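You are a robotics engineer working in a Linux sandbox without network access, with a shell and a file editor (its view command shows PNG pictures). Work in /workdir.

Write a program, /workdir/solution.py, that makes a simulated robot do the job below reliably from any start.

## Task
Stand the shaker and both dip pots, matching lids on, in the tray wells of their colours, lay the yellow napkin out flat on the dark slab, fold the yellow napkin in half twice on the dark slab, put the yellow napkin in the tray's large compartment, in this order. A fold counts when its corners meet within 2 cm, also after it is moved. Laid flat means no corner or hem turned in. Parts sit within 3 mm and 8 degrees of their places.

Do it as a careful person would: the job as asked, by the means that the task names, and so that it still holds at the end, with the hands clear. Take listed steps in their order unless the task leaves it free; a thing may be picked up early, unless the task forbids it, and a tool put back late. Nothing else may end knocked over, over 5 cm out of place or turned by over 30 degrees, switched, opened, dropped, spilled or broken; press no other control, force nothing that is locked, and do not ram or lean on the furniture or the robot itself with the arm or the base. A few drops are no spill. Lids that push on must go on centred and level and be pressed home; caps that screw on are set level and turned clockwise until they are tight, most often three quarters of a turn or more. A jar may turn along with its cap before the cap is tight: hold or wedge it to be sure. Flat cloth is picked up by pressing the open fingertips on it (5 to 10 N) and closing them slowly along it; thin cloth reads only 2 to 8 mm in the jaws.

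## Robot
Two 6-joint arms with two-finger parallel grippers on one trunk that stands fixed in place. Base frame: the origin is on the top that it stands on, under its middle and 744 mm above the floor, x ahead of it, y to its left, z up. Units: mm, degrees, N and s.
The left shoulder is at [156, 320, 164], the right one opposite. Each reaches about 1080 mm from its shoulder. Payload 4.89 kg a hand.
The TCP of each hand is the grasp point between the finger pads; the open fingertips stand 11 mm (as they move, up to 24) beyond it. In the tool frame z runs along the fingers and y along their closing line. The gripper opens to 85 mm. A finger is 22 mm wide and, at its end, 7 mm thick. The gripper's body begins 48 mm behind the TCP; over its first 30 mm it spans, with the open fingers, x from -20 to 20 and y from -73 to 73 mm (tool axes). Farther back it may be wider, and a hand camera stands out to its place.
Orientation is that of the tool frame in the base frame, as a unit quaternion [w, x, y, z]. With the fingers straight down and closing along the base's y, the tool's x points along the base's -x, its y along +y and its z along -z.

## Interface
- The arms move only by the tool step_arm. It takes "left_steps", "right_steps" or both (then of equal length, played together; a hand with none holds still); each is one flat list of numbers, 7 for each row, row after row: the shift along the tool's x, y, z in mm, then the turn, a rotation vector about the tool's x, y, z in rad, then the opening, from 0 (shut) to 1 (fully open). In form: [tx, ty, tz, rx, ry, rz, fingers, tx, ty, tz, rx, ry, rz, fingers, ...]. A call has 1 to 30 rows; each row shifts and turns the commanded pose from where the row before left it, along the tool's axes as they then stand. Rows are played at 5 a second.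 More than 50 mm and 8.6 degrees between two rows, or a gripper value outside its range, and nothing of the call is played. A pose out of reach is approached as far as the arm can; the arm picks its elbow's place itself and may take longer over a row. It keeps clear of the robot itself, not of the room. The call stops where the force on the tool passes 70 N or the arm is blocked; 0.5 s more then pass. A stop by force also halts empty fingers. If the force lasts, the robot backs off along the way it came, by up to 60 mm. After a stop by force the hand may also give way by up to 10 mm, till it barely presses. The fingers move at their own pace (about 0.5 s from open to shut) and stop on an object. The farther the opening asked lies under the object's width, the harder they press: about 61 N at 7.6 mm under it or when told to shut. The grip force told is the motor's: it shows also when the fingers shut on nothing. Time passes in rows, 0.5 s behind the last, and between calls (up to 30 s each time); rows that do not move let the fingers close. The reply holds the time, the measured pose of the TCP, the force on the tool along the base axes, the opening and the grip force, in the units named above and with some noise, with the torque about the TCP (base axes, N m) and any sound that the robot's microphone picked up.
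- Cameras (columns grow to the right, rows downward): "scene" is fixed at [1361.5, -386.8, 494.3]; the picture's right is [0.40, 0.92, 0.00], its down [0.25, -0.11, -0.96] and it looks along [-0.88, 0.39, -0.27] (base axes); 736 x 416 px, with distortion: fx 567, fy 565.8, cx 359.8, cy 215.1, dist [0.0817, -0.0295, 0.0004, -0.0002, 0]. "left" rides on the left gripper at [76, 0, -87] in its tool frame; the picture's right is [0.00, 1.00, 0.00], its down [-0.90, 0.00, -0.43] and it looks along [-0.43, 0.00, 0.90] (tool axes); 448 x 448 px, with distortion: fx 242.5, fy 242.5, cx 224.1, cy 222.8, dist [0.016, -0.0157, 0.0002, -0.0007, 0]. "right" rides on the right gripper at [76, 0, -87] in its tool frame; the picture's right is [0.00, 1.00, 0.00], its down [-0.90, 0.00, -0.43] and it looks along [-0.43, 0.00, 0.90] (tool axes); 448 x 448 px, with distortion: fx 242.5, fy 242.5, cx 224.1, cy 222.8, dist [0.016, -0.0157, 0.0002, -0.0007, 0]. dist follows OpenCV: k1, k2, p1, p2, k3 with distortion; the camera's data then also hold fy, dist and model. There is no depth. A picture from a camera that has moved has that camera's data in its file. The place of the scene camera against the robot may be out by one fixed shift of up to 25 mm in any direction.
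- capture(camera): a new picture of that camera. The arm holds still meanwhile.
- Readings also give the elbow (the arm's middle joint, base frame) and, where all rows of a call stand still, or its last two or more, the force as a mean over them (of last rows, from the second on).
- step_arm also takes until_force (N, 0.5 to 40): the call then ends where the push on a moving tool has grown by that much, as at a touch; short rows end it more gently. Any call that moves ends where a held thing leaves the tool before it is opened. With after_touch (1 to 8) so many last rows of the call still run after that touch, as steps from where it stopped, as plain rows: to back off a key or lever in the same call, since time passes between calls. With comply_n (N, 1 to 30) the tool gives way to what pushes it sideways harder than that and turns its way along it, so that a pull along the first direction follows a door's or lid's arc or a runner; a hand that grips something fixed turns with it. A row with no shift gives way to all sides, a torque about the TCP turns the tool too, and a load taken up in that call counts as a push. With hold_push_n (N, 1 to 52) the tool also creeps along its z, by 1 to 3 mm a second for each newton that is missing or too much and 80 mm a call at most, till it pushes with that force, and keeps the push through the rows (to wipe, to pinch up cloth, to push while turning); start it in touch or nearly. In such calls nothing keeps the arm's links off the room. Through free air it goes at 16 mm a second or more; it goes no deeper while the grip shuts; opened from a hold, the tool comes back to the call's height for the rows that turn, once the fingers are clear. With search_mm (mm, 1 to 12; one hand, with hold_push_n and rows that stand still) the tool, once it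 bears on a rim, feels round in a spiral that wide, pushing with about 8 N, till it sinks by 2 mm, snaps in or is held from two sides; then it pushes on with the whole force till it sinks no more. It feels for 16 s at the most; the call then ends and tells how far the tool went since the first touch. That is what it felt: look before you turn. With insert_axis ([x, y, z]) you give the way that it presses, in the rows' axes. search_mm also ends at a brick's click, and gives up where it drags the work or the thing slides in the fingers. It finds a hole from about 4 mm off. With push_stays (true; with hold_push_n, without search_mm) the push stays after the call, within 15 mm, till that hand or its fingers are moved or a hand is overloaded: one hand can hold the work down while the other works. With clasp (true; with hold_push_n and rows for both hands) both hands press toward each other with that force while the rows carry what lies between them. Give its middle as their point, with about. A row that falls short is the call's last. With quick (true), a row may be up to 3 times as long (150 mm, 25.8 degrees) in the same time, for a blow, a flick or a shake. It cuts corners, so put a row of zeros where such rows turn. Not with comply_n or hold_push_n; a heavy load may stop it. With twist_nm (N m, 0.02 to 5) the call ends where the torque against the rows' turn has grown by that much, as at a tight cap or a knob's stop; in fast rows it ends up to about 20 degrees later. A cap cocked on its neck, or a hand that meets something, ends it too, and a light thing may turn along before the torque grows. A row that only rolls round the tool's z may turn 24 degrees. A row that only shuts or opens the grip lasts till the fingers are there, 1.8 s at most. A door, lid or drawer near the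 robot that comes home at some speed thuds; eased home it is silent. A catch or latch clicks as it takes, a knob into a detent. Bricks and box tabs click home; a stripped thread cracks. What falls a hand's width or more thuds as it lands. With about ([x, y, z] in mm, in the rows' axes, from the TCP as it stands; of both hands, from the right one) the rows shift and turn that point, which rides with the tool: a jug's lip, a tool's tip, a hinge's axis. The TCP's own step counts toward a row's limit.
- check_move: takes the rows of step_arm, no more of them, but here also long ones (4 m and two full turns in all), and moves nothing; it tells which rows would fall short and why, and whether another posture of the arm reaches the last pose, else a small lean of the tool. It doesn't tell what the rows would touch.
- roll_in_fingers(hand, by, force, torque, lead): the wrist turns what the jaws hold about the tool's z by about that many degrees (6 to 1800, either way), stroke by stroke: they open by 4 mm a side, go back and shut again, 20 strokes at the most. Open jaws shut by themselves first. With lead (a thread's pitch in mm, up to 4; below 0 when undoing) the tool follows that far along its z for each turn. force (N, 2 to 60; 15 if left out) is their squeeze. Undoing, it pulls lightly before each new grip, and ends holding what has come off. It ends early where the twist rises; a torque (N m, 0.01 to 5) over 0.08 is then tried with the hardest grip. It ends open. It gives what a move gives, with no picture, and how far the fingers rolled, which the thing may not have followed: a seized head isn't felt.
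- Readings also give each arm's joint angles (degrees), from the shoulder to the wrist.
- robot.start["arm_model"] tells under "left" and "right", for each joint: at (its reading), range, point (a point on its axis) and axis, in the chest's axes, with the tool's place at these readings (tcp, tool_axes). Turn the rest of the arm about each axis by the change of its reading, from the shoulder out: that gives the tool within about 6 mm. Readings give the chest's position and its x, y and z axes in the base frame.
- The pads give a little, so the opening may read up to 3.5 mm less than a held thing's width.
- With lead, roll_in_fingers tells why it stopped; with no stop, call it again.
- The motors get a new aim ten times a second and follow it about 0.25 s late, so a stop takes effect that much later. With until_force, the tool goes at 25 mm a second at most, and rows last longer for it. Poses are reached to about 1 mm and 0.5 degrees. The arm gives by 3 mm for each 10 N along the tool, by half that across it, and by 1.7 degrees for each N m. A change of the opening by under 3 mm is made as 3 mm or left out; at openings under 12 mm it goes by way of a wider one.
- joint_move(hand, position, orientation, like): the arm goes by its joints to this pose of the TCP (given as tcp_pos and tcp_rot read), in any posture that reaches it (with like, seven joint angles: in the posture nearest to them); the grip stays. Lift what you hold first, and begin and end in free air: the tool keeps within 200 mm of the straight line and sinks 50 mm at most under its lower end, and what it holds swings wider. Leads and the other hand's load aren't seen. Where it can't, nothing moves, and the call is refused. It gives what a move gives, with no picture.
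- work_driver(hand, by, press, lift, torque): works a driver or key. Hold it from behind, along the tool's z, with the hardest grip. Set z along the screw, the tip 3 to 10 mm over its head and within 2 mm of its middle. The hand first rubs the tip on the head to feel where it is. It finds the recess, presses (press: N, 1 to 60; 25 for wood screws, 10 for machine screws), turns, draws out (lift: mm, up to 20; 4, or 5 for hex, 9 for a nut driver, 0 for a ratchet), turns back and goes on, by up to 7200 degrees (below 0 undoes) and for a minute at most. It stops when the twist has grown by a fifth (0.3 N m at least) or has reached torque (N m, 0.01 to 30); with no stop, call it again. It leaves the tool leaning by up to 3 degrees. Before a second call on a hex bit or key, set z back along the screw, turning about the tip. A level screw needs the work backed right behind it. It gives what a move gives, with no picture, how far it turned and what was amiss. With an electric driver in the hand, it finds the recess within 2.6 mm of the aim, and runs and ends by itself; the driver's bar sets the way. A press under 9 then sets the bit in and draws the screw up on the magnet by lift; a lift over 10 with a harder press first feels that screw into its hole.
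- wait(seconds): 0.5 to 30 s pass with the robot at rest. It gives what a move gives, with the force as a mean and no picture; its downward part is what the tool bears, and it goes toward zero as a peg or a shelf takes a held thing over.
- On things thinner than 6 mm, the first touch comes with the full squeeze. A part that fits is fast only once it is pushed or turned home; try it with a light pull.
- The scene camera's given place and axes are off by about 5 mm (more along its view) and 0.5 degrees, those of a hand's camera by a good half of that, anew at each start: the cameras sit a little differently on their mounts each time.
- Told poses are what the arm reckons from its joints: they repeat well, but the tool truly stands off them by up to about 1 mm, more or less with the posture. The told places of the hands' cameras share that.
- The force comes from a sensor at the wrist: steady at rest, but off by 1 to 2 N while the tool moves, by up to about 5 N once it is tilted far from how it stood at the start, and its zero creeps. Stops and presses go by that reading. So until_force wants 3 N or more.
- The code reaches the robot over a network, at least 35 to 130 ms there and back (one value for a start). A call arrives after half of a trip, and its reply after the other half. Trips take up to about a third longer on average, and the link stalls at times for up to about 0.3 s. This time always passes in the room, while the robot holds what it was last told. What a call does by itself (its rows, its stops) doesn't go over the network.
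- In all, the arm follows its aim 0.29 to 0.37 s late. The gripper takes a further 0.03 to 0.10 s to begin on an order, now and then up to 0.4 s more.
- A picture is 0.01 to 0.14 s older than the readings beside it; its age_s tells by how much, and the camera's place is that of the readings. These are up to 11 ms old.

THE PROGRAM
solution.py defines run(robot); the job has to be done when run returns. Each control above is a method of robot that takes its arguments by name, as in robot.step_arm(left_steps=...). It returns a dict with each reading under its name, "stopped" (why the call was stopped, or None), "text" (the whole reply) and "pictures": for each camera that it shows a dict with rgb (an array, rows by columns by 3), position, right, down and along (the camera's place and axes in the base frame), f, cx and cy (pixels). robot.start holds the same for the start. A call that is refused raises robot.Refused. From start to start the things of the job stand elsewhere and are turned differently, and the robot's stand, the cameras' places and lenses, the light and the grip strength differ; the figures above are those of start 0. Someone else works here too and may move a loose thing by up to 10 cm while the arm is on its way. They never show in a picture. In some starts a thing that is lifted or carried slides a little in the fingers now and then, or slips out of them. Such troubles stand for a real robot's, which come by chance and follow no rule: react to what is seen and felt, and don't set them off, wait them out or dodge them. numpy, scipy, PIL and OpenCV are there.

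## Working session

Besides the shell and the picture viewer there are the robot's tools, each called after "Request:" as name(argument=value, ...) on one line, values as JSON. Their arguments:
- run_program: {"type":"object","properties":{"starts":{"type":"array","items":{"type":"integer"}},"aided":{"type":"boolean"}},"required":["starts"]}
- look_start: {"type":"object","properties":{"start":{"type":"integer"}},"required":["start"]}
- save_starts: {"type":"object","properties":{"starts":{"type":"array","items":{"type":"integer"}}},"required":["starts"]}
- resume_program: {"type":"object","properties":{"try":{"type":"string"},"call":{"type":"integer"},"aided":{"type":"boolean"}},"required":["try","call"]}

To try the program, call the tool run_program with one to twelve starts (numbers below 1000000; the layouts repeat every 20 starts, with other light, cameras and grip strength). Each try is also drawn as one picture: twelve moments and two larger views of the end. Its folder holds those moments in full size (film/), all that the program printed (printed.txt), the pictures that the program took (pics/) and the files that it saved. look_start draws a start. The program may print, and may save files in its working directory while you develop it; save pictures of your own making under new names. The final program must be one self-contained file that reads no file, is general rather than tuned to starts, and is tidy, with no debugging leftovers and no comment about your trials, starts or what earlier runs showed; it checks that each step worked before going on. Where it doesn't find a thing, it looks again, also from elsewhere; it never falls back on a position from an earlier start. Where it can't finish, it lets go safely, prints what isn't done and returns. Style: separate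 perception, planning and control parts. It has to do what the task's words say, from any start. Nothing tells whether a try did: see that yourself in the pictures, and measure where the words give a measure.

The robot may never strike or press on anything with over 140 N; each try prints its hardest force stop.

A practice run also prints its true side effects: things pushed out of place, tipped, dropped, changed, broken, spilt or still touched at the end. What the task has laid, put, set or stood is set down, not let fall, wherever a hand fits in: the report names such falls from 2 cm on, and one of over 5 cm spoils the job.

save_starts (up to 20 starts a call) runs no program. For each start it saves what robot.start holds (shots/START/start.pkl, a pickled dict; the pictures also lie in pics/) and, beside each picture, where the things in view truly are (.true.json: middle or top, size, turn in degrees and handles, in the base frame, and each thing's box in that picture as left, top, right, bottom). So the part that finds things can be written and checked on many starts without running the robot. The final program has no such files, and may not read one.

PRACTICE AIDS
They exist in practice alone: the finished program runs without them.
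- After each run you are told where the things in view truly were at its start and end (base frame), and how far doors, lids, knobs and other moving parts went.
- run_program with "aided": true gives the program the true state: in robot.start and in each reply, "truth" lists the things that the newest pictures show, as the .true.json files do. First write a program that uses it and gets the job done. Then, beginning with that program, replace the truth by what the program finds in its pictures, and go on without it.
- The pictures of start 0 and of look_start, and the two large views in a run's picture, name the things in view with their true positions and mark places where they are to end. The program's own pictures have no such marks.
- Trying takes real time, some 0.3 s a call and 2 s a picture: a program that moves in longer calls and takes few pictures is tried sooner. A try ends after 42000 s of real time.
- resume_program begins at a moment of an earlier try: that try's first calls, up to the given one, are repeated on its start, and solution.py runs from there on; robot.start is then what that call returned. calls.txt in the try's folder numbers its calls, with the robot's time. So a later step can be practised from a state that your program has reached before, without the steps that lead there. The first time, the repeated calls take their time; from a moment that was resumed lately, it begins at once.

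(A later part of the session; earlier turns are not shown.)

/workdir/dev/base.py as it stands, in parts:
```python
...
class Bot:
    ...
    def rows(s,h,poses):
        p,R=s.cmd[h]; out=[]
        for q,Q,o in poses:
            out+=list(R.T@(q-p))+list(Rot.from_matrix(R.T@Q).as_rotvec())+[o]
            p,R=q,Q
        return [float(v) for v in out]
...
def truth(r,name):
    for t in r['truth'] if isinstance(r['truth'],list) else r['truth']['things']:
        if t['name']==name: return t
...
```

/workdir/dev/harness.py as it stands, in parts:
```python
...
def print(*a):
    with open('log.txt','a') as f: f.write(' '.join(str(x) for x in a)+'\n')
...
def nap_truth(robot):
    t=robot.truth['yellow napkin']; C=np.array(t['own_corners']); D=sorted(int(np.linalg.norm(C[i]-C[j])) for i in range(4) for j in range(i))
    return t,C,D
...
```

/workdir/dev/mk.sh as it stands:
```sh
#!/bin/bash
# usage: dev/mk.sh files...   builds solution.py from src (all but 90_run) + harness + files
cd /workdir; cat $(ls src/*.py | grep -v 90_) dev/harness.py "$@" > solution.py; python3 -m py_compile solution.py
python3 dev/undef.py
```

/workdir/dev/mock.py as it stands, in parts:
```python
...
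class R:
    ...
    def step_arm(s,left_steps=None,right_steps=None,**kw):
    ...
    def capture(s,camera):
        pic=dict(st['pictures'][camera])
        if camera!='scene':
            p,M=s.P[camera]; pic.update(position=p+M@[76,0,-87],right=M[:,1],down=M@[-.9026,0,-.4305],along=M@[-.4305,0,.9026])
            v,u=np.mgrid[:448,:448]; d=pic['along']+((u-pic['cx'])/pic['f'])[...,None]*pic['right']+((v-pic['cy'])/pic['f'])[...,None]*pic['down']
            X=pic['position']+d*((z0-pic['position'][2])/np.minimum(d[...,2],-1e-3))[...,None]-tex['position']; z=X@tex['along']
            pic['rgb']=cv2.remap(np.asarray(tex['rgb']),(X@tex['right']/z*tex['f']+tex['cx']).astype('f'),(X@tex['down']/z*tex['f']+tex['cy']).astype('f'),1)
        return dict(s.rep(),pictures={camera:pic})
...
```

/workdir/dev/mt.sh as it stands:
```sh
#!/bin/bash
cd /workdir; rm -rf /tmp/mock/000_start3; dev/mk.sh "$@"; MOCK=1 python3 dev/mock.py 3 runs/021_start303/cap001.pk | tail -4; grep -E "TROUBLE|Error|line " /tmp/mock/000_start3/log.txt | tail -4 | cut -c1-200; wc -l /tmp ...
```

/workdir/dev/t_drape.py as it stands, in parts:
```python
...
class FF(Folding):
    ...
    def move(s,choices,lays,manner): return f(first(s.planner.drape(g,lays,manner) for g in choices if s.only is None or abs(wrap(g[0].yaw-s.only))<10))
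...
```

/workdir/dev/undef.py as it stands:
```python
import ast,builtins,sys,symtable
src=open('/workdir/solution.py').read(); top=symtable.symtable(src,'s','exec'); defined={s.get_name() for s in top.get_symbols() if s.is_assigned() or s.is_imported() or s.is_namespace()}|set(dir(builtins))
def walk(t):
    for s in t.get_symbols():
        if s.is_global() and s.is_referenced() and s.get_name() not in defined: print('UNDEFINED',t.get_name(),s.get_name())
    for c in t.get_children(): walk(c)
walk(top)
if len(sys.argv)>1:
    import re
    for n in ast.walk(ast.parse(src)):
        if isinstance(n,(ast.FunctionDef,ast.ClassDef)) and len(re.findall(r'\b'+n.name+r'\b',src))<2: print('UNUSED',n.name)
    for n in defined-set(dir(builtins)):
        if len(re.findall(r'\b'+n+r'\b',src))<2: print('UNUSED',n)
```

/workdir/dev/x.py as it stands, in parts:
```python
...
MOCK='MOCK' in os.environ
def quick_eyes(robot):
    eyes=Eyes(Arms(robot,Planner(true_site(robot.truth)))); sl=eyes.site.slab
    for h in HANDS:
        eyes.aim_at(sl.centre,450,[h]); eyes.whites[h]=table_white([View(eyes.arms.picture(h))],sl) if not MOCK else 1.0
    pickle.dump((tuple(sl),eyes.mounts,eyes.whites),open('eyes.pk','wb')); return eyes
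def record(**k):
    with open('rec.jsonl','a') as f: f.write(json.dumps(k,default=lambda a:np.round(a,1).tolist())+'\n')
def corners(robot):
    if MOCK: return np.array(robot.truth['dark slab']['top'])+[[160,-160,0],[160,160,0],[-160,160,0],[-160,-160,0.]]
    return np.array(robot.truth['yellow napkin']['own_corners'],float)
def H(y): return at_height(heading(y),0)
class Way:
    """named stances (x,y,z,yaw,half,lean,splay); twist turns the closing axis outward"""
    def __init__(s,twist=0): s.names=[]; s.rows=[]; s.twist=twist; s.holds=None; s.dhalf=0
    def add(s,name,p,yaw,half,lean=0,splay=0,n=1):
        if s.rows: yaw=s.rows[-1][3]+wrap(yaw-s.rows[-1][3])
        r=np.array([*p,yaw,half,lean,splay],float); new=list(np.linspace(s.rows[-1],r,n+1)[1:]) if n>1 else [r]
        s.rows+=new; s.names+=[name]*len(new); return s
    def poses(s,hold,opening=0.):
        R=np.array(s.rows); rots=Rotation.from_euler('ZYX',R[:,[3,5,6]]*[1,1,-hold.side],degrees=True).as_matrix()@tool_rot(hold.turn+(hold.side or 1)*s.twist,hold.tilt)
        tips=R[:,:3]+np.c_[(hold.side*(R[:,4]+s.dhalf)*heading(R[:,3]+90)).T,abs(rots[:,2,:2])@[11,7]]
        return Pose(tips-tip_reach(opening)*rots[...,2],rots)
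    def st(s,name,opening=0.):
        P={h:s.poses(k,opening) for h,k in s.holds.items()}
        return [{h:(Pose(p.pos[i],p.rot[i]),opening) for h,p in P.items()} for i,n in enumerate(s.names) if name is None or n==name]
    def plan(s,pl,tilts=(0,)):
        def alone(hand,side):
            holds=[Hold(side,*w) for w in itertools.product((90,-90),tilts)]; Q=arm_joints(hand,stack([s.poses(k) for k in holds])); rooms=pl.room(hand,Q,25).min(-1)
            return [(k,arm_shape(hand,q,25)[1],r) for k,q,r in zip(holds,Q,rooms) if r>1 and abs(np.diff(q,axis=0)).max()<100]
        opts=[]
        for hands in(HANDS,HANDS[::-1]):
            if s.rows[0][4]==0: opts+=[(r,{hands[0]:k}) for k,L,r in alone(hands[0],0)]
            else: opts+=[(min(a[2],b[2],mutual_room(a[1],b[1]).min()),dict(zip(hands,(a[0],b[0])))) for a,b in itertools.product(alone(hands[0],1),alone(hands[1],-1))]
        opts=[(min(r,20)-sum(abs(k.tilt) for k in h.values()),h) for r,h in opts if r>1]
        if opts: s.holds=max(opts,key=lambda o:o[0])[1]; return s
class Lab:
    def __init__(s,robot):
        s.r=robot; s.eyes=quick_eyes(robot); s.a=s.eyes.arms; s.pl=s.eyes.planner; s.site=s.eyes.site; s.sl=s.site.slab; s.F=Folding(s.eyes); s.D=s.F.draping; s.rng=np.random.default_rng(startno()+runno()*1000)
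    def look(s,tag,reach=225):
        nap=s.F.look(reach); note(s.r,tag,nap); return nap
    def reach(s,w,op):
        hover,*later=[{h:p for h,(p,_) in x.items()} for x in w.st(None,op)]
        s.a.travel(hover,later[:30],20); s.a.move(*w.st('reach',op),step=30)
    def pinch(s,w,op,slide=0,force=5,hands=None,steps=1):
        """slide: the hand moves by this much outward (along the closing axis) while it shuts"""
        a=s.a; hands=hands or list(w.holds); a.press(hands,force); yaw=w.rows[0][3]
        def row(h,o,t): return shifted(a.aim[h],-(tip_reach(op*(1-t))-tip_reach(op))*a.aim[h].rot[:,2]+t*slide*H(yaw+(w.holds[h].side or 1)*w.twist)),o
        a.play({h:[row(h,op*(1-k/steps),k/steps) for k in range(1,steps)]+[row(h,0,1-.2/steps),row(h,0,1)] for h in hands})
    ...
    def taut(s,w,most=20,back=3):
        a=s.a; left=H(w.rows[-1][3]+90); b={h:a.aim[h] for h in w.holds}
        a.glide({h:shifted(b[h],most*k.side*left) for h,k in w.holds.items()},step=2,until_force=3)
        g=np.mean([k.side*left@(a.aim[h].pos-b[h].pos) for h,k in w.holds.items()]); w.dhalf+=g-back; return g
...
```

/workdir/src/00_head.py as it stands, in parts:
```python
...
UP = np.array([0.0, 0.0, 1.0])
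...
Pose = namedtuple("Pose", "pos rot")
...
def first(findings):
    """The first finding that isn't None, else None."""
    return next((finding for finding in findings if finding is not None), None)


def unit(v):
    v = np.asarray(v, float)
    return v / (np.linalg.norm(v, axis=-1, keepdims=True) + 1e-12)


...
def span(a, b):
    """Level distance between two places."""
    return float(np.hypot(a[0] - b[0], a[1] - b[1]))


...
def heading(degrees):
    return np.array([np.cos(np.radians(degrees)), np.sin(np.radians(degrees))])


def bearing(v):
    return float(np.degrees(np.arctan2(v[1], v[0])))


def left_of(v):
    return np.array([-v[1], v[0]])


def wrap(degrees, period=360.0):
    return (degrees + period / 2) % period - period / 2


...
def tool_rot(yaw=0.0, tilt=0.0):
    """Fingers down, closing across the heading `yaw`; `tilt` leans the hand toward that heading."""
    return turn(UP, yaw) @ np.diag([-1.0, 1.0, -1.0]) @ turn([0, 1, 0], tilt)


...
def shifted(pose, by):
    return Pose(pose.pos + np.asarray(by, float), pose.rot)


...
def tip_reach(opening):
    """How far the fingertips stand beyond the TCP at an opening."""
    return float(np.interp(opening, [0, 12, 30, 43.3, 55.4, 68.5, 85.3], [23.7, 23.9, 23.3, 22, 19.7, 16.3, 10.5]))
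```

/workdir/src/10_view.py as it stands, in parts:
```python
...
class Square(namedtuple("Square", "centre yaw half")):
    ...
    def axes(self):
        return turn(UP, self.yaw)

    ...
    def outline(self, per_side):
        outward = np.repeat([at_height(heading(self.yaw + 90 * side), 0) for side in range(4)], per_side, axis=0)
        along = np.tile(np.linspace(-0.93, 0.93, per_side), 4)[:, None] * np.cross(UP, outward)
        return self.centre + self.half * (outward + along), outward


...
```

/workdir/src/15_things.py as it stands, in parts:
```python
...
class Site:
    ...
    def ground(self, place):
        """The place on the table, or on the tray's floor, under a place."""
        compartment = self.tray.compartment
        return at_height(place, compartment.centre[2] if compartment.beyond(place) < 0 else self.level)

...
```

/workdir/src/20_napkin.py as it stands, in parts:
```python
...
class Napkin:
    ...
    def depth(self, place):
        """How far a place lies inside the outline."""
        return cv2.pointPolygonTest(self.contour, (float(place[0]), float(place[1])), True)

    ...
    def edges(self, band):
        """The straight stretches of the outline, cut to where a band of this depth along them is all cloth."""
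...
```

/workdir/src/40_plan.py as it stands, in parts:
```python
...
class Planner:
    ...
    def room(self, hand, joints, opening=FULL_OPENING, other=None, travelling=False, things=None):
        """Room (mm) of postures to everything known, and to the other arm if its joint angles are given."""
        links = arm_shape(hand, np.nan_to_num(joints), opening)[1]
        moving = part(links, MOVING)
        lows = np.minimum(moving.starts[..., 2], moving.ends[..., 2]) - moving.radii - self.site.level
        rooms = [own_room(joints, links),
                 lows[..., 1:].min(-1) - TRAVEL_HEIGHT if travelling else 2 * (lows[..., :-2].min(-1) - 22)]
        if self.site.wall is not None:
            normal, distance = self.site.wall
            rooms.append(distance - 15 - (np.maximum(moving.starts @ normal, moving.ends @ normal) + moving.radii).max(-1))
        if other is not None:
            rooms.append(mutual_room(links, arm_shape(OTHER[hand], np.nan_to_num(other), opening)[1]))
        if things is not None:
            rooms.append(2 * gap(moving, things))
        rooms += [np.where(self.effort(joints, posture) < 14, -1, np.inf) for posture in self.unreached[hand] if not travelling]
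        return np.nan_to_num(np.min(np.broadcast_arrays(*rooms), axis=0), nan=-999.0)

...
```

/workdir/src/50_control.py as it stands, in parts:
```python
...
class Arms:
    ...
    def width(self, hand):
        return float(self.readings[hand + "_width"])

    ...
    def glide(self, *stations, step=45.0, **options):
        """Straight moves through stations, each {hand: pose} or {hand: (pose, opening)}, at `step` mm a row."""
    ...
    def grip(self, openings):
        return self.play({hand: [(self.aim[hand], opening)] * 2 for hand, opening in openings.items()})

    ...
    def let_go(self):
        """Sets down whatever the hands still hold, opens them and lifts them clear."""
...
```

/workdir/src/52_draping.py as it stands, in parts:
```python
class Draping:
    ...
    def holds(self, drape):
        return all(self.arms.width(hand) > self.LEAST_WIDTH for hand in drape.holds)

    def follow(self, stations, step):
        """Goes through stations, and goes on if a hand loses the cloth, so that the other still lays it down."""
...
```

View /tmp/m.png

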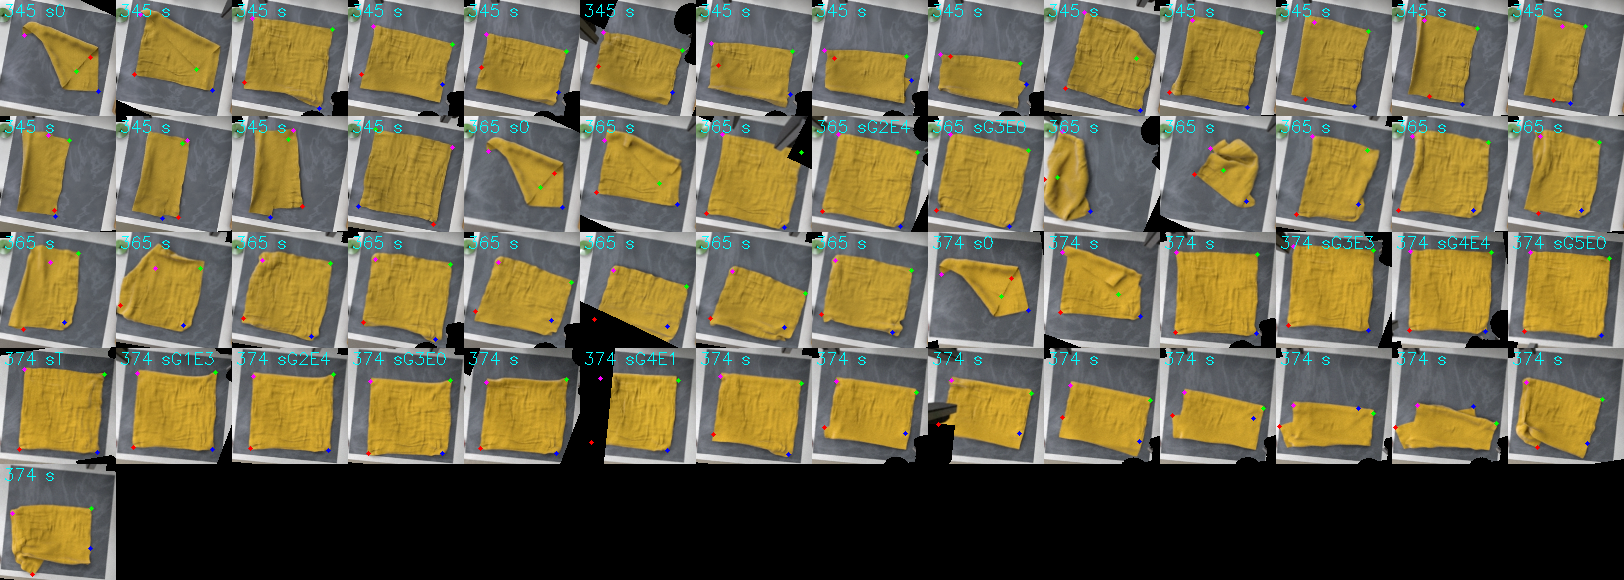

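```bash
cd /workdir && grep -h -B1 "passed its" runs/023_*/log.txt | grep -v "^--" | grep -oE " w[0-9.]+" | tr '\n' ' '
python3 - <<'EOF'
import sys; sys.path.insert(0,'dev'); from ed import *
f='dev/x.py'
cut(f,'    def __init__(s,twist=0)','    def st(','''    def __init__(s,twist=0): s.names=[]; s.rows=[]; s.twist=twist; s.holds=None; s.dhalf=0
    def add(s,name,p,yaw,half,lean=0,splay=0,n=1,twist=None):
        if s.rows: yaw=s.rows[-1][3]+wrap(yaw-s.rows[-1][3])
        r=np.array([*p,yaw,half,lean,splay,(s.rows[-1][7] if s.rows else s.twist) if twist is None else twist],float); new=list(np.linspace(s.rows[-1],r,n+1)[1:]) if n>1 else [r]
        s.rows+=new; s.names+=[name]*len(new); return s
    def poses(s,hold,opening=0.):
        R=np.array(s.rows); rots=(Rotation.from_euler('ZYX',R[:,[3,5,6]]*[1,1,-hold.side],degrees=True)*Rotation.from_euler('Z',(hold.side or 1)*R[:,7:],degrees=True)).as_matrix()@tool_rot(hold.turn,hold.tilt)
        tips=R[:,:3]+np.c_[(hold.side*(R[:,4]+s.dhalf)*heading(R[:,3]+90)-8*np.sign(hold.tilt)*heading(R[:,3]+hold.turn+(hold.side or 1)*R[:,7])).T,abs(rots[:,2,:2])@[11,7+opening/2]]
        return Pose(tips-tip_reach(opening)*rots[...,2],rots)
''')
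sub(f,'rooms=pl.room(hand,Q,25).min(-1)','rooms=pl.room(hand,Q,10).min(-1)')
sub(f,'def plan(s,pl,tilts=(0,))','def plan(s,pl,tilts=(0,15,-15,30,-30))')
sub(f,"def quick_eyes(robot):\n","def quick_eyes(robot):\n    for c in('scene',)*3:\n        if 'dark slab' not in robot.truth: robot.start={**robot.start,**robot.step_arm(right_steps=[40,-30,0,0,0,0,1]*2)}; robot.capture(camera=c)\n")
sub('src/40_plan.py','2 * (lows[..., :-2].min(-1) - 22)','4 * (lows[..., :-2].min(-1) - 12)')
EOF
cat > dev/y.py <<'EOF'
GRIPS={'G0':(0,38,27,14,0),'G1':(0,42,13,13,-21),'G5':(45,48,11.3,11.3,-24),'C':(0,48,16,0,-24),'N':(0,32,6,13,-16)}
def begin(L,pa,pb,g,out=None):
    """the reach of a grip on the edge pa->pb (cloth on its left), or on one place with outward heading `out`"""
    tw,op,back,ins,slide=GRIPS[g]; yaw=bearing(pb-pa)-90 if out is None else out; half=span(pa,pb)/2-ins if out is None else 0
    m=L.site.ground((pa+pb)[:2]/2)-back*H(yaw); m2=m+slide*np.cos(np.radians(tw))*H(yaw); half2=half+slide*np.sin(np.radians(tw))
    w=Way(tw).add('reach',m+145*UP,yaw,half+15*(half>0)).add('reach',m+45*UP,yaw,half).add('reach',m+4*UP,yaw,half).add('up',m2+20*UP,yaw,half2)
    w.op,w.slide,w.m,w.half,w.yaw,w.depth=op,slide,m2,half2,yaw,back-slide*np.cos(np.radians(tw))+19*(g=='G0'); return w
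def take(L,w,rec,force=5):
    A=L.a; L.reach(w,w.op); L.pinch(w,w.op,w.slide,force); A.glide(*w.st('up'),step=12); rec.update(W=[A.width(h) for h in w.holds],sides=[k.side for k in w.holds.values()],tilts=[k.tilt for k in w.holds.values()])
    if min(rec['W'])>0.6: return True
    A.glide({h:shifted(A.aim[h],-15*UP) for h in w.holds}); A.grip({h:30 for h in w.holds}); return False
# release: lean, opening, (forward, up) of the way out
REL={'E2':(35,14,22,26),'E3':(0,30,40,2),'E4':(-25,30,30,2),'E5':(0,30,6,26),'R0':(45,14,25,25),'R1':(45,30,45,0),'R2':(0,30,58,0),'R3':(45,13,45,0),'R4':(25,14,50,0)}
def release(L,w,e,rec):
    A=L.a; o=REL[e][1]; L.D.follow(w.st('down'),10); rec.update(end=w.rows[len(w.names)-1-w.names[::-1].index('down')],W2=[A.width(h) for h in w.holds],dhalf=w.dhalf)
    A.glide(*w.st('down',o)[-1:]*3); A.move(*w.st('out',o),step=10); A.move(*w.st('leave',o))
def relay(L,make,e,length,width,rec,yaws=None,hang=None,centre=None,run=40,taut=False,high=60):
    sl=L.sl; lean,o,fw,up=REL[e]
    def way(y):
        w=make(); hg=length-w.depth; f=H(y); end=(sl.centre+12*sl.axes()[:,0] if centre is None else centre)+(hg-length/2)*f; h=w.half
        w.add('lift',w.m+(80 if h else hg+40)*UP-(40 if h else min(hg/2,70))*H(w.yaw),w.yaw,h).add('lift',end-(hg+run)*f+(hg+high)*UP,y,h,n=8).add('hang',end-(hg+run)*f+(hg+20)*UP,y,h)
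        w.add('sweep',end-(hg+run-10)*f+(hg+2)*UP,y,h).add('sweep',end-(hg+run-70)*f+(hg-30)*UP,y,h).add('sweep',end-25*f+22*UP,y,h,lean,n=2).add('down',end+4*UP,y,h,lean)
        return w.add('out',end+fw*f+(4+up)*UP,y,h,lean).add('leave',end+30*f+145*UP,y,h).plan(L.pl)
    y0=make().yaw; w=first(way(y) for y in sorted(sl.yaw+np.arange(0,360,90) if yaws is None else yaws,key=lambda y:abs(wrap(y-y0)))[:3])
    if w is None: return False
    if take(L,w,rec):
        L.D.follow(w.st('lift'),35)
        if taut: rec['taut']=L.taut(w)
        L.D.follow(w.st('hang')*5+w.st('sweep'),20 if length>200 else 12); release(L,w,e,rec); L.lead=w.rows[-1][3]
    return True
def is_flat(nap):
    Q=nap.corners(); S=[span(a,b) for a,b in zip(Q,np.roll(Q,1,0))]
    return min(S)>305 and min(S)/max(S)>0.955 and max(-nap.depth(q) for q in Q)<11
def done(L,tag,rec,reach=225):
    nap=L.look(tag,reach); t=L.r.truth['yellow napkin']; record(**rec,tag=tag,C1=corners(L.r),open=t['lies_open'],top=t['top_z']-L.sl.centre[2],pic=L.r.npic,flat=bool(is_flat(nap)),t=L.r.last['time']); return nap
def spread(L,nap,unfold=False):
    E=[e for e in nap.edges(50) if 130<span(e.start,e.end)<350]; out=lambda e:bearing(e.end-e.start)-90
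    E.sort(key=lambda e:-span(e.start,e.end)-(0 if unfold else 100)*e.square.sum()+(0 if L.lead is None else (-300 if unfold else 90)*np.cos(np.radians(out(e)-L.lead)))-L.rng.uniform(0,30)-(100*e.square.sum() if L.lead is None else 0))
    for e in E:
        full=e.square.all() and span(e.start,e.end)>303; g='G0' if unfold else L.pick('flatgrip') if full else 'G1'; rec=dict(op='flat',g=g,e=L.pick('flatend'),full=bool(full),open0=L.r.truth['yellow napkin']['lies_open']); ins=1.5*left_of(unit(e.end-e.start))
        if relay(L,lambda:begin(L,e.start+ins,e.end+ins,g),rec['e'],322,322,rec,taut=not full or span(e.start,e.end)<318): return done(L,'s'+g+rec['e'],rec)
    tip=nap.outline[L.rng.integers(len(nap.outline))]; rec=dict(op='tip')
    relay(L,lambda:begin(L,tip,tip,'G0',bearing(tip-nap.centre)),'E5',400,100,rec,run=10); return done(L,'stip',rec)
def fold(L,pa,pb,ta,tb,g,e,rec,peak=0.7,past=0):
    """edge pa->pb (cloth on its left) goes onto ta, tb"""
    w=begin(L,pa,pb,g); lean,o,fw,up=REL[e]; y=bearing(tb-ta)-90; f=-H(y); end=L.site.ground((ta+tb)[:2]/2)+(past-w.depth)*f; h=w.half; r=span(w.m,end)/2; tw=w.twist
    ln,sp=(-lean*.72,lean*.72) if tw else (-lean,0); k=np.cos(np.radians(tw))
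    w.add('arc',w.m+0.35*(end-w.m)+peak*r*UP,y,h,ln*.3,sp*.3,n=2,twist=tw*1.7).add('arc',w.m+0.55*(end-w.m)+peak*r*UP,y,h,ln*.7,sp*.7,twist=tw*2.4).add('arc',end-20*f+22*UP,y,h,ln,sp,n=2,twist=tw*3).add('down',end+6*UP,y,h,ln,sp)
    w.add('out',end+fw*k*f+(6+up)*UP,y,h+fw*np.sin(np.radians(tw)),ln,sp).add('leave',end+30*f+145*UP,y,h+20)
    if not w.plan(L.pl): return False
    if take(L,w,rec): L.D.follow(w.st('arc'),15); release(L,w,e,rec); L.lead=y+180
    return True
EOF
cat > dev/e32.py <<'EOF'
VAR={'flatgrip':['G5','G5','G1'],'flatend':['E2','E3','E4','E5'],'f1':[('G1','R0'),('G1','R1'),('G5','R0'),('G1','R2'),('G1','R3'),('G5','R2'),('G1','R4')],'f2':['R0','R1','R2','R3','R4'],'carry':['K0','K1','K2','K3']}
def pick(L,name):
    L.count[name]=L.count.get(name,L.rng.integers(99))+1; return VAR[name][L.count[name]%len(VAR[name])]
Lab.pick=pick
def ccw(Q): return Q if left_of((Q[1]-Q[0])[:2])@(Q[2]-Q[0])[:2]>0 else Q[::-1]
def main(robot):
    L=Lab(robot); L.lead=None; L.count={}; nap=L.look('s0'); unfold=False; tn=lambda:robot.truth['yellow napkin']
    while robot.last['time']<1300:
        try:
            if not(is_flat(nap) and nap_truth(robot)[2][0]>300):
                before=nap.area; nap=spread(L,nap,unfold); unfold=False
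                if nap.area<240**2 and abs(nap.area/before-1)<0.1: unfold=True; L.lead=None
                if not MOCK: continue
            C=ccw(corners(robot)); g,e=L.pick('f1'); rec=dict(op='f1',g=g,e=e,C0=corners(robot))
            order=sorted(range(4),key=lambda i:np.cos(np.radians(bearing(C[(i+1)%4]-C[i])-90-L.lead)))
            if not any(fold(L,C[i],C[(i+1)%4],C[i-1],C[i-2],g,e,rec) for i in order): print('no plan f1'); nap=spread(L,nap); continue
            nap=done(L,'f1'+g+e,rec); unfold='end' in rec
            if (not unfold or nap_truth(robot)[2][1]>26) and not MOCK: continue
            Q=ccw(nap.corners()) if not MOCK else corners(robot)[:,:2]*[.5,1]+[150,0]; e=L.pick('f2'); rec=dict(op='f2',g='G1',e=e,C0=corners(robot))
            if not any(fold(L,Q[i],Q[(i+1)%4],Q[i-1],Q[i-2],'G1',e,rec) for i in sorted(range(4),key=lambda i:span(Q[i],Q[(i+1)%4]))[:2]): print('no plan f2'); continue
            nap=done(L,'f2'+e,rec)
            if ('end' not in rec or nap_truth(robot)[2][5]>50) and not MOCK: continue
            for rep in range(2):
                Q=ccw(nap.corners()) if not MOCK else corners(robot)[:,:2]*.5+[150,0]; M=(Q+np.roll(Q,1,0))/2; k=L.pick('carry'); rec=dict(op='carry',g=k,e='E2',C0=corners(robot)); c=Q.mean(0)
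                p=Q[np.linalg.norm(Q-corners(robot).mean(0)[:2],axis=1).argmin()] if k=='K2' else M[np.argmax(M@heading(L.lead+180*(k!='K1')))]; lead=L.lead-bearing(p-c)
                relay(L,lambda:begin(L,p,p,{'K2':'C','K3':'N'}.get(k,'G1'),bearing(p-c)),'E2',2*span(p,c),160,rec,yaws=[bearing(p-c)],run=35,high=100)
                nap=done(L,'c'+k,rec,150)
                if 'end' in rec: L.lead+=lead
                if nap_truth(robot)[2][5]>45: break
        except Trouble as t:
            print('TROUBLE',t); L.a.let_go(); nap=L.look('sT')
EOF
dev/mt.sh dev/x.py dev/y.py dev/e32.py;  grep -oE '"tag": "[^"]*' /tmp/mock/000_start3/rec.jsonl | cut -c9- | tr '\n' ' '; grep "no plan" /tmp/mock/000_start3/log.txt | sort | uniq -c
```

```text
 w2.4  w2.4  w2.4  w2.4  w2.4  w2.0  w2.4  w2.0  w3.3  w2.0  w3.3  w2.0  w1.9  w1.9  w1.9  w1.9  w38.8  w38.8  w1.9  w1.9  w2.3  w2.3  w2.3  w2.3  w2.1  w2.1  w2.1  w2.1                                                          ~~~~~~~~~~~~~~~~~~~~~~~~~~~^~~~~~~
TypeError: unsupported operand type(s) for -: 'float' and 'NoneType'

mock done 3 61
  File "/workdir/solution.py", line 1611, in run
  File "/workdir/solution.py", line 1768, in main
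  File "/workdir/solution.py", line 1768, in <lambda>
TypeError: unsupported operand type(s) for -: 'float' and 'NoneType'
1 /tmp/mock/000_start3/rec.jsonl
sG1E2 
```

```bash
cd /workdir && ls . src dev && wc -l src/* dev/x.py dev/y.py dev/e32.py && cat dev/x.py
```

```text
.:
__pycache__
dev
pics
runs
shots
solution.py
src
start0

dev:
a.png
b.png
base.py
cal.pk
cl.py
clog.sh
data.py
e1.py
e10.py
e11.py
e12.py
e13.py
e2.py
e20.py
e21.py
e22.py
e3.py
e30.py
e31.py
e32.py
e4.py
e5.py
e6.py
e7.py
e_mock.py
ed.py
harness.py
kin.py
lay.py
log.sh
m0.png
m1.png
mk.sh
mock.py
mont.py
mt.sh
naps.py
old
pole.py
st_meas.py
sum.sh
summ.py
t_cal.py
t_drape.py
t_map.py
t_meas.py
t_meas2.py
t_nap.py
t_plan.py
t_things.py
t_tray.py
t_why.py
undef.py
wrists.py
x.py
y.py

src:
00_head.py
10_view.py
15_things.py
20_napkin.py
30_kin.py
40_plan.py
45_drape.py
50_control.py
52_draping.py
55_eyes.py
60_rigid.py
70_folding.py
  148 src/00_head.py
  167 src/10_view.py
  245 src/15_things.py
   87 src/20_napkin.py
   91 src/30_kin.py
  134 src/40_plan.py
  123 src/45_drape.py
  182 src/50_control.py
   84 src/52_draping.py
   96 src/55_eyes.py
  140 src/60_rigid.py
   79 src/70_folding.py
   73 dev/x.py
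   52 dev/y.py
   31 dev/e32.py
 1732 total
import json
def true_site(T):
    sl=T['dark slab']; S=np.array(sl['top'],float); site=Site(); site.level=S[2]; site.slab=Square(S,sl['yaw']+90,210); n=site.slab.axes()[:,1]; site.wall=(n,n@S+636)
    tr=T['bamboo tasting tray']; sc=tr['size'][1]/322; A=turn(UP,tr['yaw']); site.tray=tray_from_wells(*[at_height(tr['centre'],S[2])+A@[k*74.5,114.4,0]*sc for k in(-1,1)],-90)
    return site
MOCK='MOCK' in os.environ
def quick_eyes(robot):
    for c in('scene',)*3:
        if 'dark slab' not in robot.truth: robot.start={**robot.start,**robot.step_arm(right_steps=[40,-30,0,0,0,0,1]*2)}; robot.capture(camera=c)
    eyes=Eyes(Arms(robot,Planner(true_site(robot.truth)))); sl=eyes.site.slab
    for h in HANDS:
        eyes.aim_at(sl.centre,450,[h]); eyes.whites[h]=table_white([View(eyes.arms.picture(h))],sl) if not MOCK else 1.0
    pickle.dump((tuple(sl),eyes.mounts,eyes.whites),open('eyes.pk','wb')); return eyes
def record(**k):
    with open('rec.jsonl','a') as f: f.write(json.dumps(k,default=lambda a:np.round(a,1).tolist())+'\n')
def corners(robot):
    if MOCK: return np.array(robot.truth['dark slab']['top'])+[[160,-160,0],[160,160,0],[-160,160,0],[-160,-160,0.]]
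    return np.array(robot.truth['yellow napkin']['own_corners'],float)
def H(y): return at_height(heading(y),0)
class Way:
    """named stances (x,y,z,yaw,half,lean,splay); twist turns the closing axis outward"""
    def __init__(s,twist=0): s.names=[]; s.rows=[]; s.twist=twist; s.holds=None; s.dhalf=0
    def add(s,name,p,yaw,half,lean=0,splay=0,n=1,twist=None):
        if s.rows: yaw=s.rows[-1][3]+wrap(yaw-s.rows[-1][3])
        r=np.array([*p,yaw,half,lean,splay,(s.rows[-1][7] if s.rows else s.twist) if twist is None else twist],float); new=list(np.linspace(s.rows[-1],r,n+1)[1:]) if n>1 else [r]
        s.rows+=new; s.names+=[name]*len(new); return s
    def poses(s,hold,opening=0.):
        R=np.array(s.rows); rots=(Rotation.from_euler('ZYX',R[:,[3,5,6]]*[1,1,-hold.side],degrees=True)*Rotation.from_euler('Z',(hold.side or 1)*R[:,7:],degrees=True)).as_matrix()@tool_rot(hold.turn,hold.tilt)
        tips=R[:,:3]+np.c_[(hold.side*(R[:,4]+s.dhalf)*heading(R[:,3]+90)-8*np.sign(hold.tilt)*heading(R[:,3]+hold.turn+(hold.side or 1)*R[:,7])).T,abs(rots[:,2,:2])@[11,7+opening/2]]
        return Pose(tips-tip_reach(opening)*rots[...,2],rots)
    def st(s,name,opening=0.):
        P={h:s.poses(k,opening) for h,k in s.holds.items()}
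        return [{h:(Pose(p.pos[i],p.rot[i]),opening) for h,p in P.items()} for i,n in enumerate(s.names) if name is None or n==name]
    def plan(s,pl,tilts=(0,15,-15,30,-30)):
        def alone(hand,side):
            holds=[Hold(side,*w) for w in itertools.product((90,-90),tilts)]; Q=arm_joints(hand,stack([s.poses(k) for k in holds])); rooms=pl.room(hand,Q,10).min(-1)
            return [(k,arm_shape(hand,q,25)[1],r) for k,q,r in zip(holds,Q,rooms) if r>1 and abs(np.diff(q,axis=0)).max()<100]
        opts=[]
        for hands in(HANDS,HANDS[::-1]):
            if s.rows[0][4]==0: opts+=[(r,{hands[0]:k}) for k,L,r in alone(hands[0],0)]
            else: opts+=[(min(a[2],b[2],mutual_room(a[1],b[1]).min()),dict(zip(hands,(a[0],b[0])))) for a,b in itertools.product(alone(hands[0],1),alone(hands[1],-1))]
        opts=[(min(r,20)-sum(abs(k.tilt) for k in h.values()),h) for r,h in opts if r>1]
        if opts: s.holds=max(opts,key=lambda o:o[0])[1]; return s
class Lab:
    def __init__(s,robot):
        s.r=robot; s.eyes=quick_eyes(robot); s.a=s.eyes.arms; s.pl=s.eyes.planner; s.site=s.eyes.site; s.sl=s.site.slab; s.F=Folding(s.eyes); s.D=s.F.draping; s.rng=np.random.default_rng(startno()+runno()*1000)
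    def look(s,tag,reach=225):
        nap=s.F.look(reach); note(s.r,tag,nap); return nap
    def reach(s,w,op):
        hover,*later=[{h:p for h,(p,_) in x.items()} for x in w.st(None,op)]
        s.a.travel(hover,later[:30],20); s.a.move(*w.st('reach',op),step=30)
    def pinch(s,w,op,slide=0,force=5,hands=None,steps=1):
        """slide: the hand moves by this much outward (along the closing axis) while it shuts"""
        a=s.a; hands=hands or list(w.holds); a.press(hands,force); yaw=w.rows[0][3]
        def row(h,o,t): return shifted(a.aim[h],-(tip_reach(op*(1-t))-tip_reach(op))*a.aim[h].rot[:,2]+t*slide*H(yaw+(w.holds[h].side or 1)*w.twist)),o
        a.play({h:[row(h,op*(1-k/steps),k/steps) for k in range(1,steps)]+[row(h,0,1-.2/steps),row(h,0,1)] for h in hands})
    def peek(s,w,tag):
        """wrist pictures; nearest true corner against each fingertip as (forward, outward, up)"""
        out=[]
        for h,k in w.holds.items():
            s.a.picture(h); print('tag',s.r.npic,'w'+tag); p=s.a.pose(h); tip=p.pos+23.7*p.rot[:,2]; C=corners(s.r)-tip; c=C[np.linalg.norm(C,axis=1).argmin()]
            out.append(c@turn(UP,w.rows[-1][3])*[1,k.side or 1,1])
        return out
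    def taut(s,w,most=20,back=3):
        a=s.a; left=H(w.rows[-1][3]+90); b={h:a.aim[h] for h in w.holds}
        a.glide({h:shifted(b[h],most*k.side*left) for h,k in w.holds.items()},step=2,until_force=3)
        g=np.mean([k.side*left@(a.aim[h].pos-b[h].pos) for h,k in w.holds.items()]); w.dhalf+=g-back; return g
    def good_hems(s,nap):
        C=corners(s.r)[:,:2]; out=[]
        for i in range(4):
            j=(i+1)%4; a,b=(i,j) if left_of(C[j]-C[i])@(nap.centre-C[i])>0 else (j,i); u=unit(C[b]-C[a])
            if span(C[a],C[b])>308 and all(-6<nap.depth(p)<7 for p in(C[a],C[b],C[a]+40*u,C[b]-40*u)): out.append((span(C[a],C[b]),a,b))
        return [o[1:] for o in sorted(out,reverse=True)]
```

```bash
cd /workdir && cat dev/y.py dev/e32.py; cat dev/mt.sh dev/mk.sh
```

```text
GRIPS={'G0':(0,38,27,14,0),'G1':(0,42,13,13,-21),'G5':(45,48,11.3,11.3,-24),'C':(0,48,16,0,-24),'N':(0,32,6,13,-16)}
def begin(L,pa,pb,g,out=None):
    """the reach of a grip on the edge pa->pb (cloth on its left), or on one place with outward heading `out`"""
    tw,op,back,ins,slide=GRIPS[g]; yaw=bearing(pb-pa)-90 if out is None else out; half=span(pa,pb)/2-ins if out is None else 0
    m=L.site.ground((pa+pb)[:2]/2)-back*H(yaw); m2=m+slide*np.cos(np.radians(tw))*H(yaw); half2=half+slide*np.sin(np.radians(tw))
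    w=Way(tw).add('reach',m+145*UP,yaw,half+15*(half>0)).add('reach',m+45*UP,yaw,half).add('reach',m+4*UP,yaw,half).add('up',m2+20*UP,yaw,half2)
    w.op,w.slide,w.m,w.half,w.yaw,w.depth=op,slide,m2,half2,yaw,back-slide*np.cos(np.radians(tw))+19*(g=='G0'); return w
def take(L,w,rec,force=5):
    A=L.a; L.reach(w,w.op); L.pinch(w,w.op,w.slide,force); A.glide(*w.st('up'),step=12); rec.update(W=[A.width(h) for h in w.holds],sides=[k.side for k in w.holds.values()],tilts=[k.tilt for k in w.holds.values()])
    if min(rec['W'])>0.6: return True
    A.glide({h:shifted(A.aim[h],-15*UP) for h in w.holds}); A.grip({h:30 for h in w.holds}); return False
# release: lean, opening, (forward, up) of the way out
REL={'E2':(35,14,22,26),'E3':(0,30,40,2),'E4':(-25,30,30,2),'E5':(0,30,6,26),'R0':(45,14,25,25),'R1':(45,30,45,0),'R2':(0,30,58,0),'R3':(45,13,45,0),'R4':(25,14,50,0)}
def release(L,w,e,rec):
    A=L.a; o=REL[e][1]; L.D.follow(w.st('down'),10); rec.update(end=w.rows[len(w.names)-1-w.names[::-1].index('down')],W2=[A.width(h) for h in w.holds],dhalf=w.dhalf)
    A.glide(*w.st('down',o)[-1:]*3); A.move(*w.st('out',o),step=10); A.move(*w.st('leave',o))
def relay(L,make,e,length,width,rec,yaws=None,hang=None,centre=None,run=40,taut=False,high=60):
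    sl=L.sl; lean,o,fw,up=REL[e]
    def way(y):
        w=make(); hg=length-w.depth; f=H(y); end=(sl.centre+12*sl.axes()[:,0] if centre is None else centre)+(hg-length/2)*f; h=w.half
        w.add('lift',w.m+(80 if h else hg+40)*UP-(40 if h else min(hg/2,70))*H(w.yaw),w.yaw,h).add('lift',end-(hg+run)*f+(hg+high)*UP,y,h,n=8).add('hang',end-(hg+run)*f+(hg+20)*UP,y,h)
        w.add('sweep',end-(hg+run-10)*f+(hg+2)*UP,y,h).add('sweep',end-(hg+run-70)*f+(hg-30)*UP,y,h).add('sweep',end-25*f+22*UP,y,h,lean,n=2).add('down',end+4*UP,y,h,lean)
        return w.add('out',end+fw*f+(4+up)*UP,y,h,lean).add('leave',end+30*f+145*UP,y,h).plan(L.pl)
    y0=make().yaw; w=first(way(y) for y in sorted(sl.yaw+np.arange(0,360,90) if yaws is None else yaws,key=lambda y:abs(wrap(y-y0)))[:3])
    if w is None: return False
    if take(L,w,rec):
        L.D.follow(w.st('lift'),35)
        if taut: rec['taut']=L.taut(w)
        L.D.follow(w.st('hang')*5+w.st('sweep'),20 if length>200 else 12); release(L,w,e,rec); L.lead=w.rows[-1][3]
    return True
def is_flat(nap):
    Q=nap.corners(); S=[span(a,b) for a,b in zip(Q,np.roll(Q,1,0))]
    return min(S)>305 and min(S)/max(S)>0.955 and max(-nap.depth(q) for q in Q)<11
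def done(L,tag,rec,reach=225):
    nap=L.look(tag,reach); t=L.r.truth['yellow napkin']; record(**rec,tag=tag,C1=corners(L.r),open=t['lies_open'],top=t['top_z']-L.sl.centre[2],pic=L.r.npic,flat=bool(is_flat(nap)),t=L.r.last['time']); return nap
def spread(L,nap,unfold=False):
    E=[e for e in nap.edges(50) if 130<span(e.start,e.end)<350]; out=lambda e:bearing(e.end-e.start)-90
    E.sort(key=lambda e:-span(e.start,e.end)-(0 if unfold else 100)*e.square.sum()+(0 if L.lead is None else (-300 if unfold else 90)*np.cos(np.radians(out(e)-L.lead)))-L.rng.uniform(0,30)-(100*e.square.sum() if L.lead is None else 0))
    for e in E:
        full=e.square.all() and span(e.start,e.end)>303; g='G0' if unfold else L.pick('flatgrip') if full else 'G1'; rec=dict(op='flat',g=g,e=L.pick('flatend'),full=bool(full),open0=L.r.truth['yellow napkin']['lies_open']); ins=1.5*left_of(unit(e.end-e.start))
        if relay(L,lambda:begin(L,e.start+ins,e.end+ins,g),rec['e'],322,322,rec,taut=not full or span(e.start,e.end)<318): return done(L,'s'+g+rec['e'],rec)
    tip=nap.outline[L.rng.integers(len(nap.outline))]; rec=dict(op='tip')
    relay(L,lambda:begin(L,tip,tip,'G0',bearing(tip-nap.centre)),'E5',400,100,rec,run=10); return done(L,'stip',rec)
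def fold(L,pa,pb,ta,tb,g,e,rec,peak=0.7,past=0):
    """edge pa->pb (cloth on its left) goes onto ta, tb"""
    w=begin(L,pa,pb,g); lean,o,fw,up=REL[e]; y=bearing(tb-ta)-90; f=-H(y); end=L.site.ground((ta+tb)[:2]/2)+(past-w.depth)*f; h=w.half; r=span(w.m,end)/2; tw=w.twist
    ln,sp=(-lean*.72,lean*.72) if tw else (-lean,0); k=np.cos(np.radians(tw))
    w.add('arc',w.m+0.35*(end-w.m)+peak*r*UP,y,h,ln*.3,sp*.3,n=2,twist=tw*1.7).add('arc',w.m+0.55*(end-w.m)+peak*r*UP,y,h,ln*.7,sp*.7,twist=tw*2.4).add('arc',end-20*f+22*UP,y,h,ln,sp,n=2,twist=tw*3).add('down',end+6*UP,y,h,ln,sp)
    w.add('out',end+fw*k*f+(6+up)*UP,y,h+fw*np.sin(np.radians(tw)),ln,sp).add('leave',end+30*f+145*UP,y,h+20)
    if not w.plan(L.pl): return False
    if take(L,w,rec): L.D.follow(w.st('arc'),15); release(L,w,e,rec); L.lead=y+180
    return True
VAR={'flatgrip':['G5','G5','G1'],'flatend':['E2','E3','E4','E5'],'f1':[('G1','R0'),('G1','R1'),('G5','R0'),('G1','R2'),('G1','R3'),('G5','R2'),('G1','R4')],'f2':['R0','R1','R2','R3','R4'],'carry':['K0','K1','K2','K3']}
def pick(L,name):
    L.count[name]=L.count.get(name,L.rng.integers(99))+1; return VAR[name][L.count[name]%len(VAR[name])]
Lab.pick=pick
def ccw(Q): return Q if left_of((Q[1]-Q[0])[:2])@(Q[2]-Q[0])[:2]>0 else Q[::-1]
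def main(robot):
    L=Lab(robot); L.lead=None; L.count={}; nap=L.look('s0'); unfold=False; tn=lambda:robot.truth['yellow napkin']
    while robot.last['time']<1300:
        try:
            if not(is_flat(nap) and nap_truth(robot)[2][0]>300):
                before=nap.area; nap=spread(L,nap,unfold); unfold=False
                if nap.area<240**2 and abs(nap.area/before-1)<0.1: unfold=True; L.lead=None
                if not MOCK: continue
            C=ccw(corners(robot)); g,e=L.pick('f1'); rec=dict(op='f1',g=g,e=e,C0=corners(robot))
            order=sorted(range(4),key=lambda i:np.cos(np.radians(bearing(C[(i+1)%4]-C[i])-90-L.lead)))
            if not any(fold(L,C[i],C[(i+1)%4],C[i-1],C[i-2],g,e,rec) for i in order): print('no plan f1'); nap=spread(L,nap); continue
            nap=done(L,'f1'+g+e,rec); unfold='end' in rec
            if (not unfold or nap_truth(robot)[2][1]>26) and not MOCK: continue
            Q=ccw(nap.corners()) if not MOCK else corners(robot)[:,:2]*[.5,1]+[150,0]; e=L.pick('f2'); rec=dict(op='f2',g='G1',e=e,C0=corners(robot))
            if not any(fold(L,Q[i],Q[(i+1)%4],Q[i-1],Q[i-2],'G1',e,rec) for i in sorted(range(4),key=lambda i:span(Q[i],Q[(i+1)%4]))[:2]): print('no plan f2'); continue
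            nap=done(L,'f2'+e,rec)
            if ('end' not in rec or nap_truth(robot)[2][5]>50) and not MOCK: continue
            for rep in range(2):
                Q=ccw(nap.corners()) if not MOCK else corners(robot)[:,:2]*.5+[150,0]; M=(Q+np.roll(Q,1,0))/2; k=L.pick('carry'); rec=dict(op='carry',g=k,e='E2',C0=corners(robot)); c=Q.mean(0)
                p=Q[np.linalg.norm(Q-corners(robot).mean(0)[:2],axis=1).argmin()] if k=='K2' else M[np.argmax(M@heading(L.lead+180*(k!='K1')))]; lead=L.lead-bearing(p-c)
                relay(L,lambda:begin(L,p,p,{'K2':'C','K3':'N'}.get(k,'G1'),bearing(p-c)),'E2',2*span(p,c),160,rec,yaws=[bearing(p-c)],run=35,high=100)
                nap=done(L,'c'+k,rec,150)
                if 'end' in rec: L.lead+=lead
                if nap_truth(robot)[2][5]>45: break
        except Trouble as t:
            print('TROUBLE',t); L.a.let_go(); nap=L.look('sT')
#!/bin/bash
cd /workdir; rm -rf /tmp/mock/000_start3; dev/mk.sh "$@"; MOCK=1 python3 dev/mock.py 3 runs/021_start303/cap001.pk | tail -4; grep -E "TROUBLE|Error|line " /tmp/mock/000_start3/log.txt | tail -4 | cut -c1-200; wc -l /tmp/mock/000_start3/rec.jsonl
#!/bin/bash
# usage: dev/mk.sh files...   builds solution.py from src (all but 90_run) + harness + files
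cd /workdir; cat $(ls src/*.py | grep -v 90_) dev/harness.py "$@" > solution.py; python3 -m py_compile solution.py
python3 dev/undef.py
```

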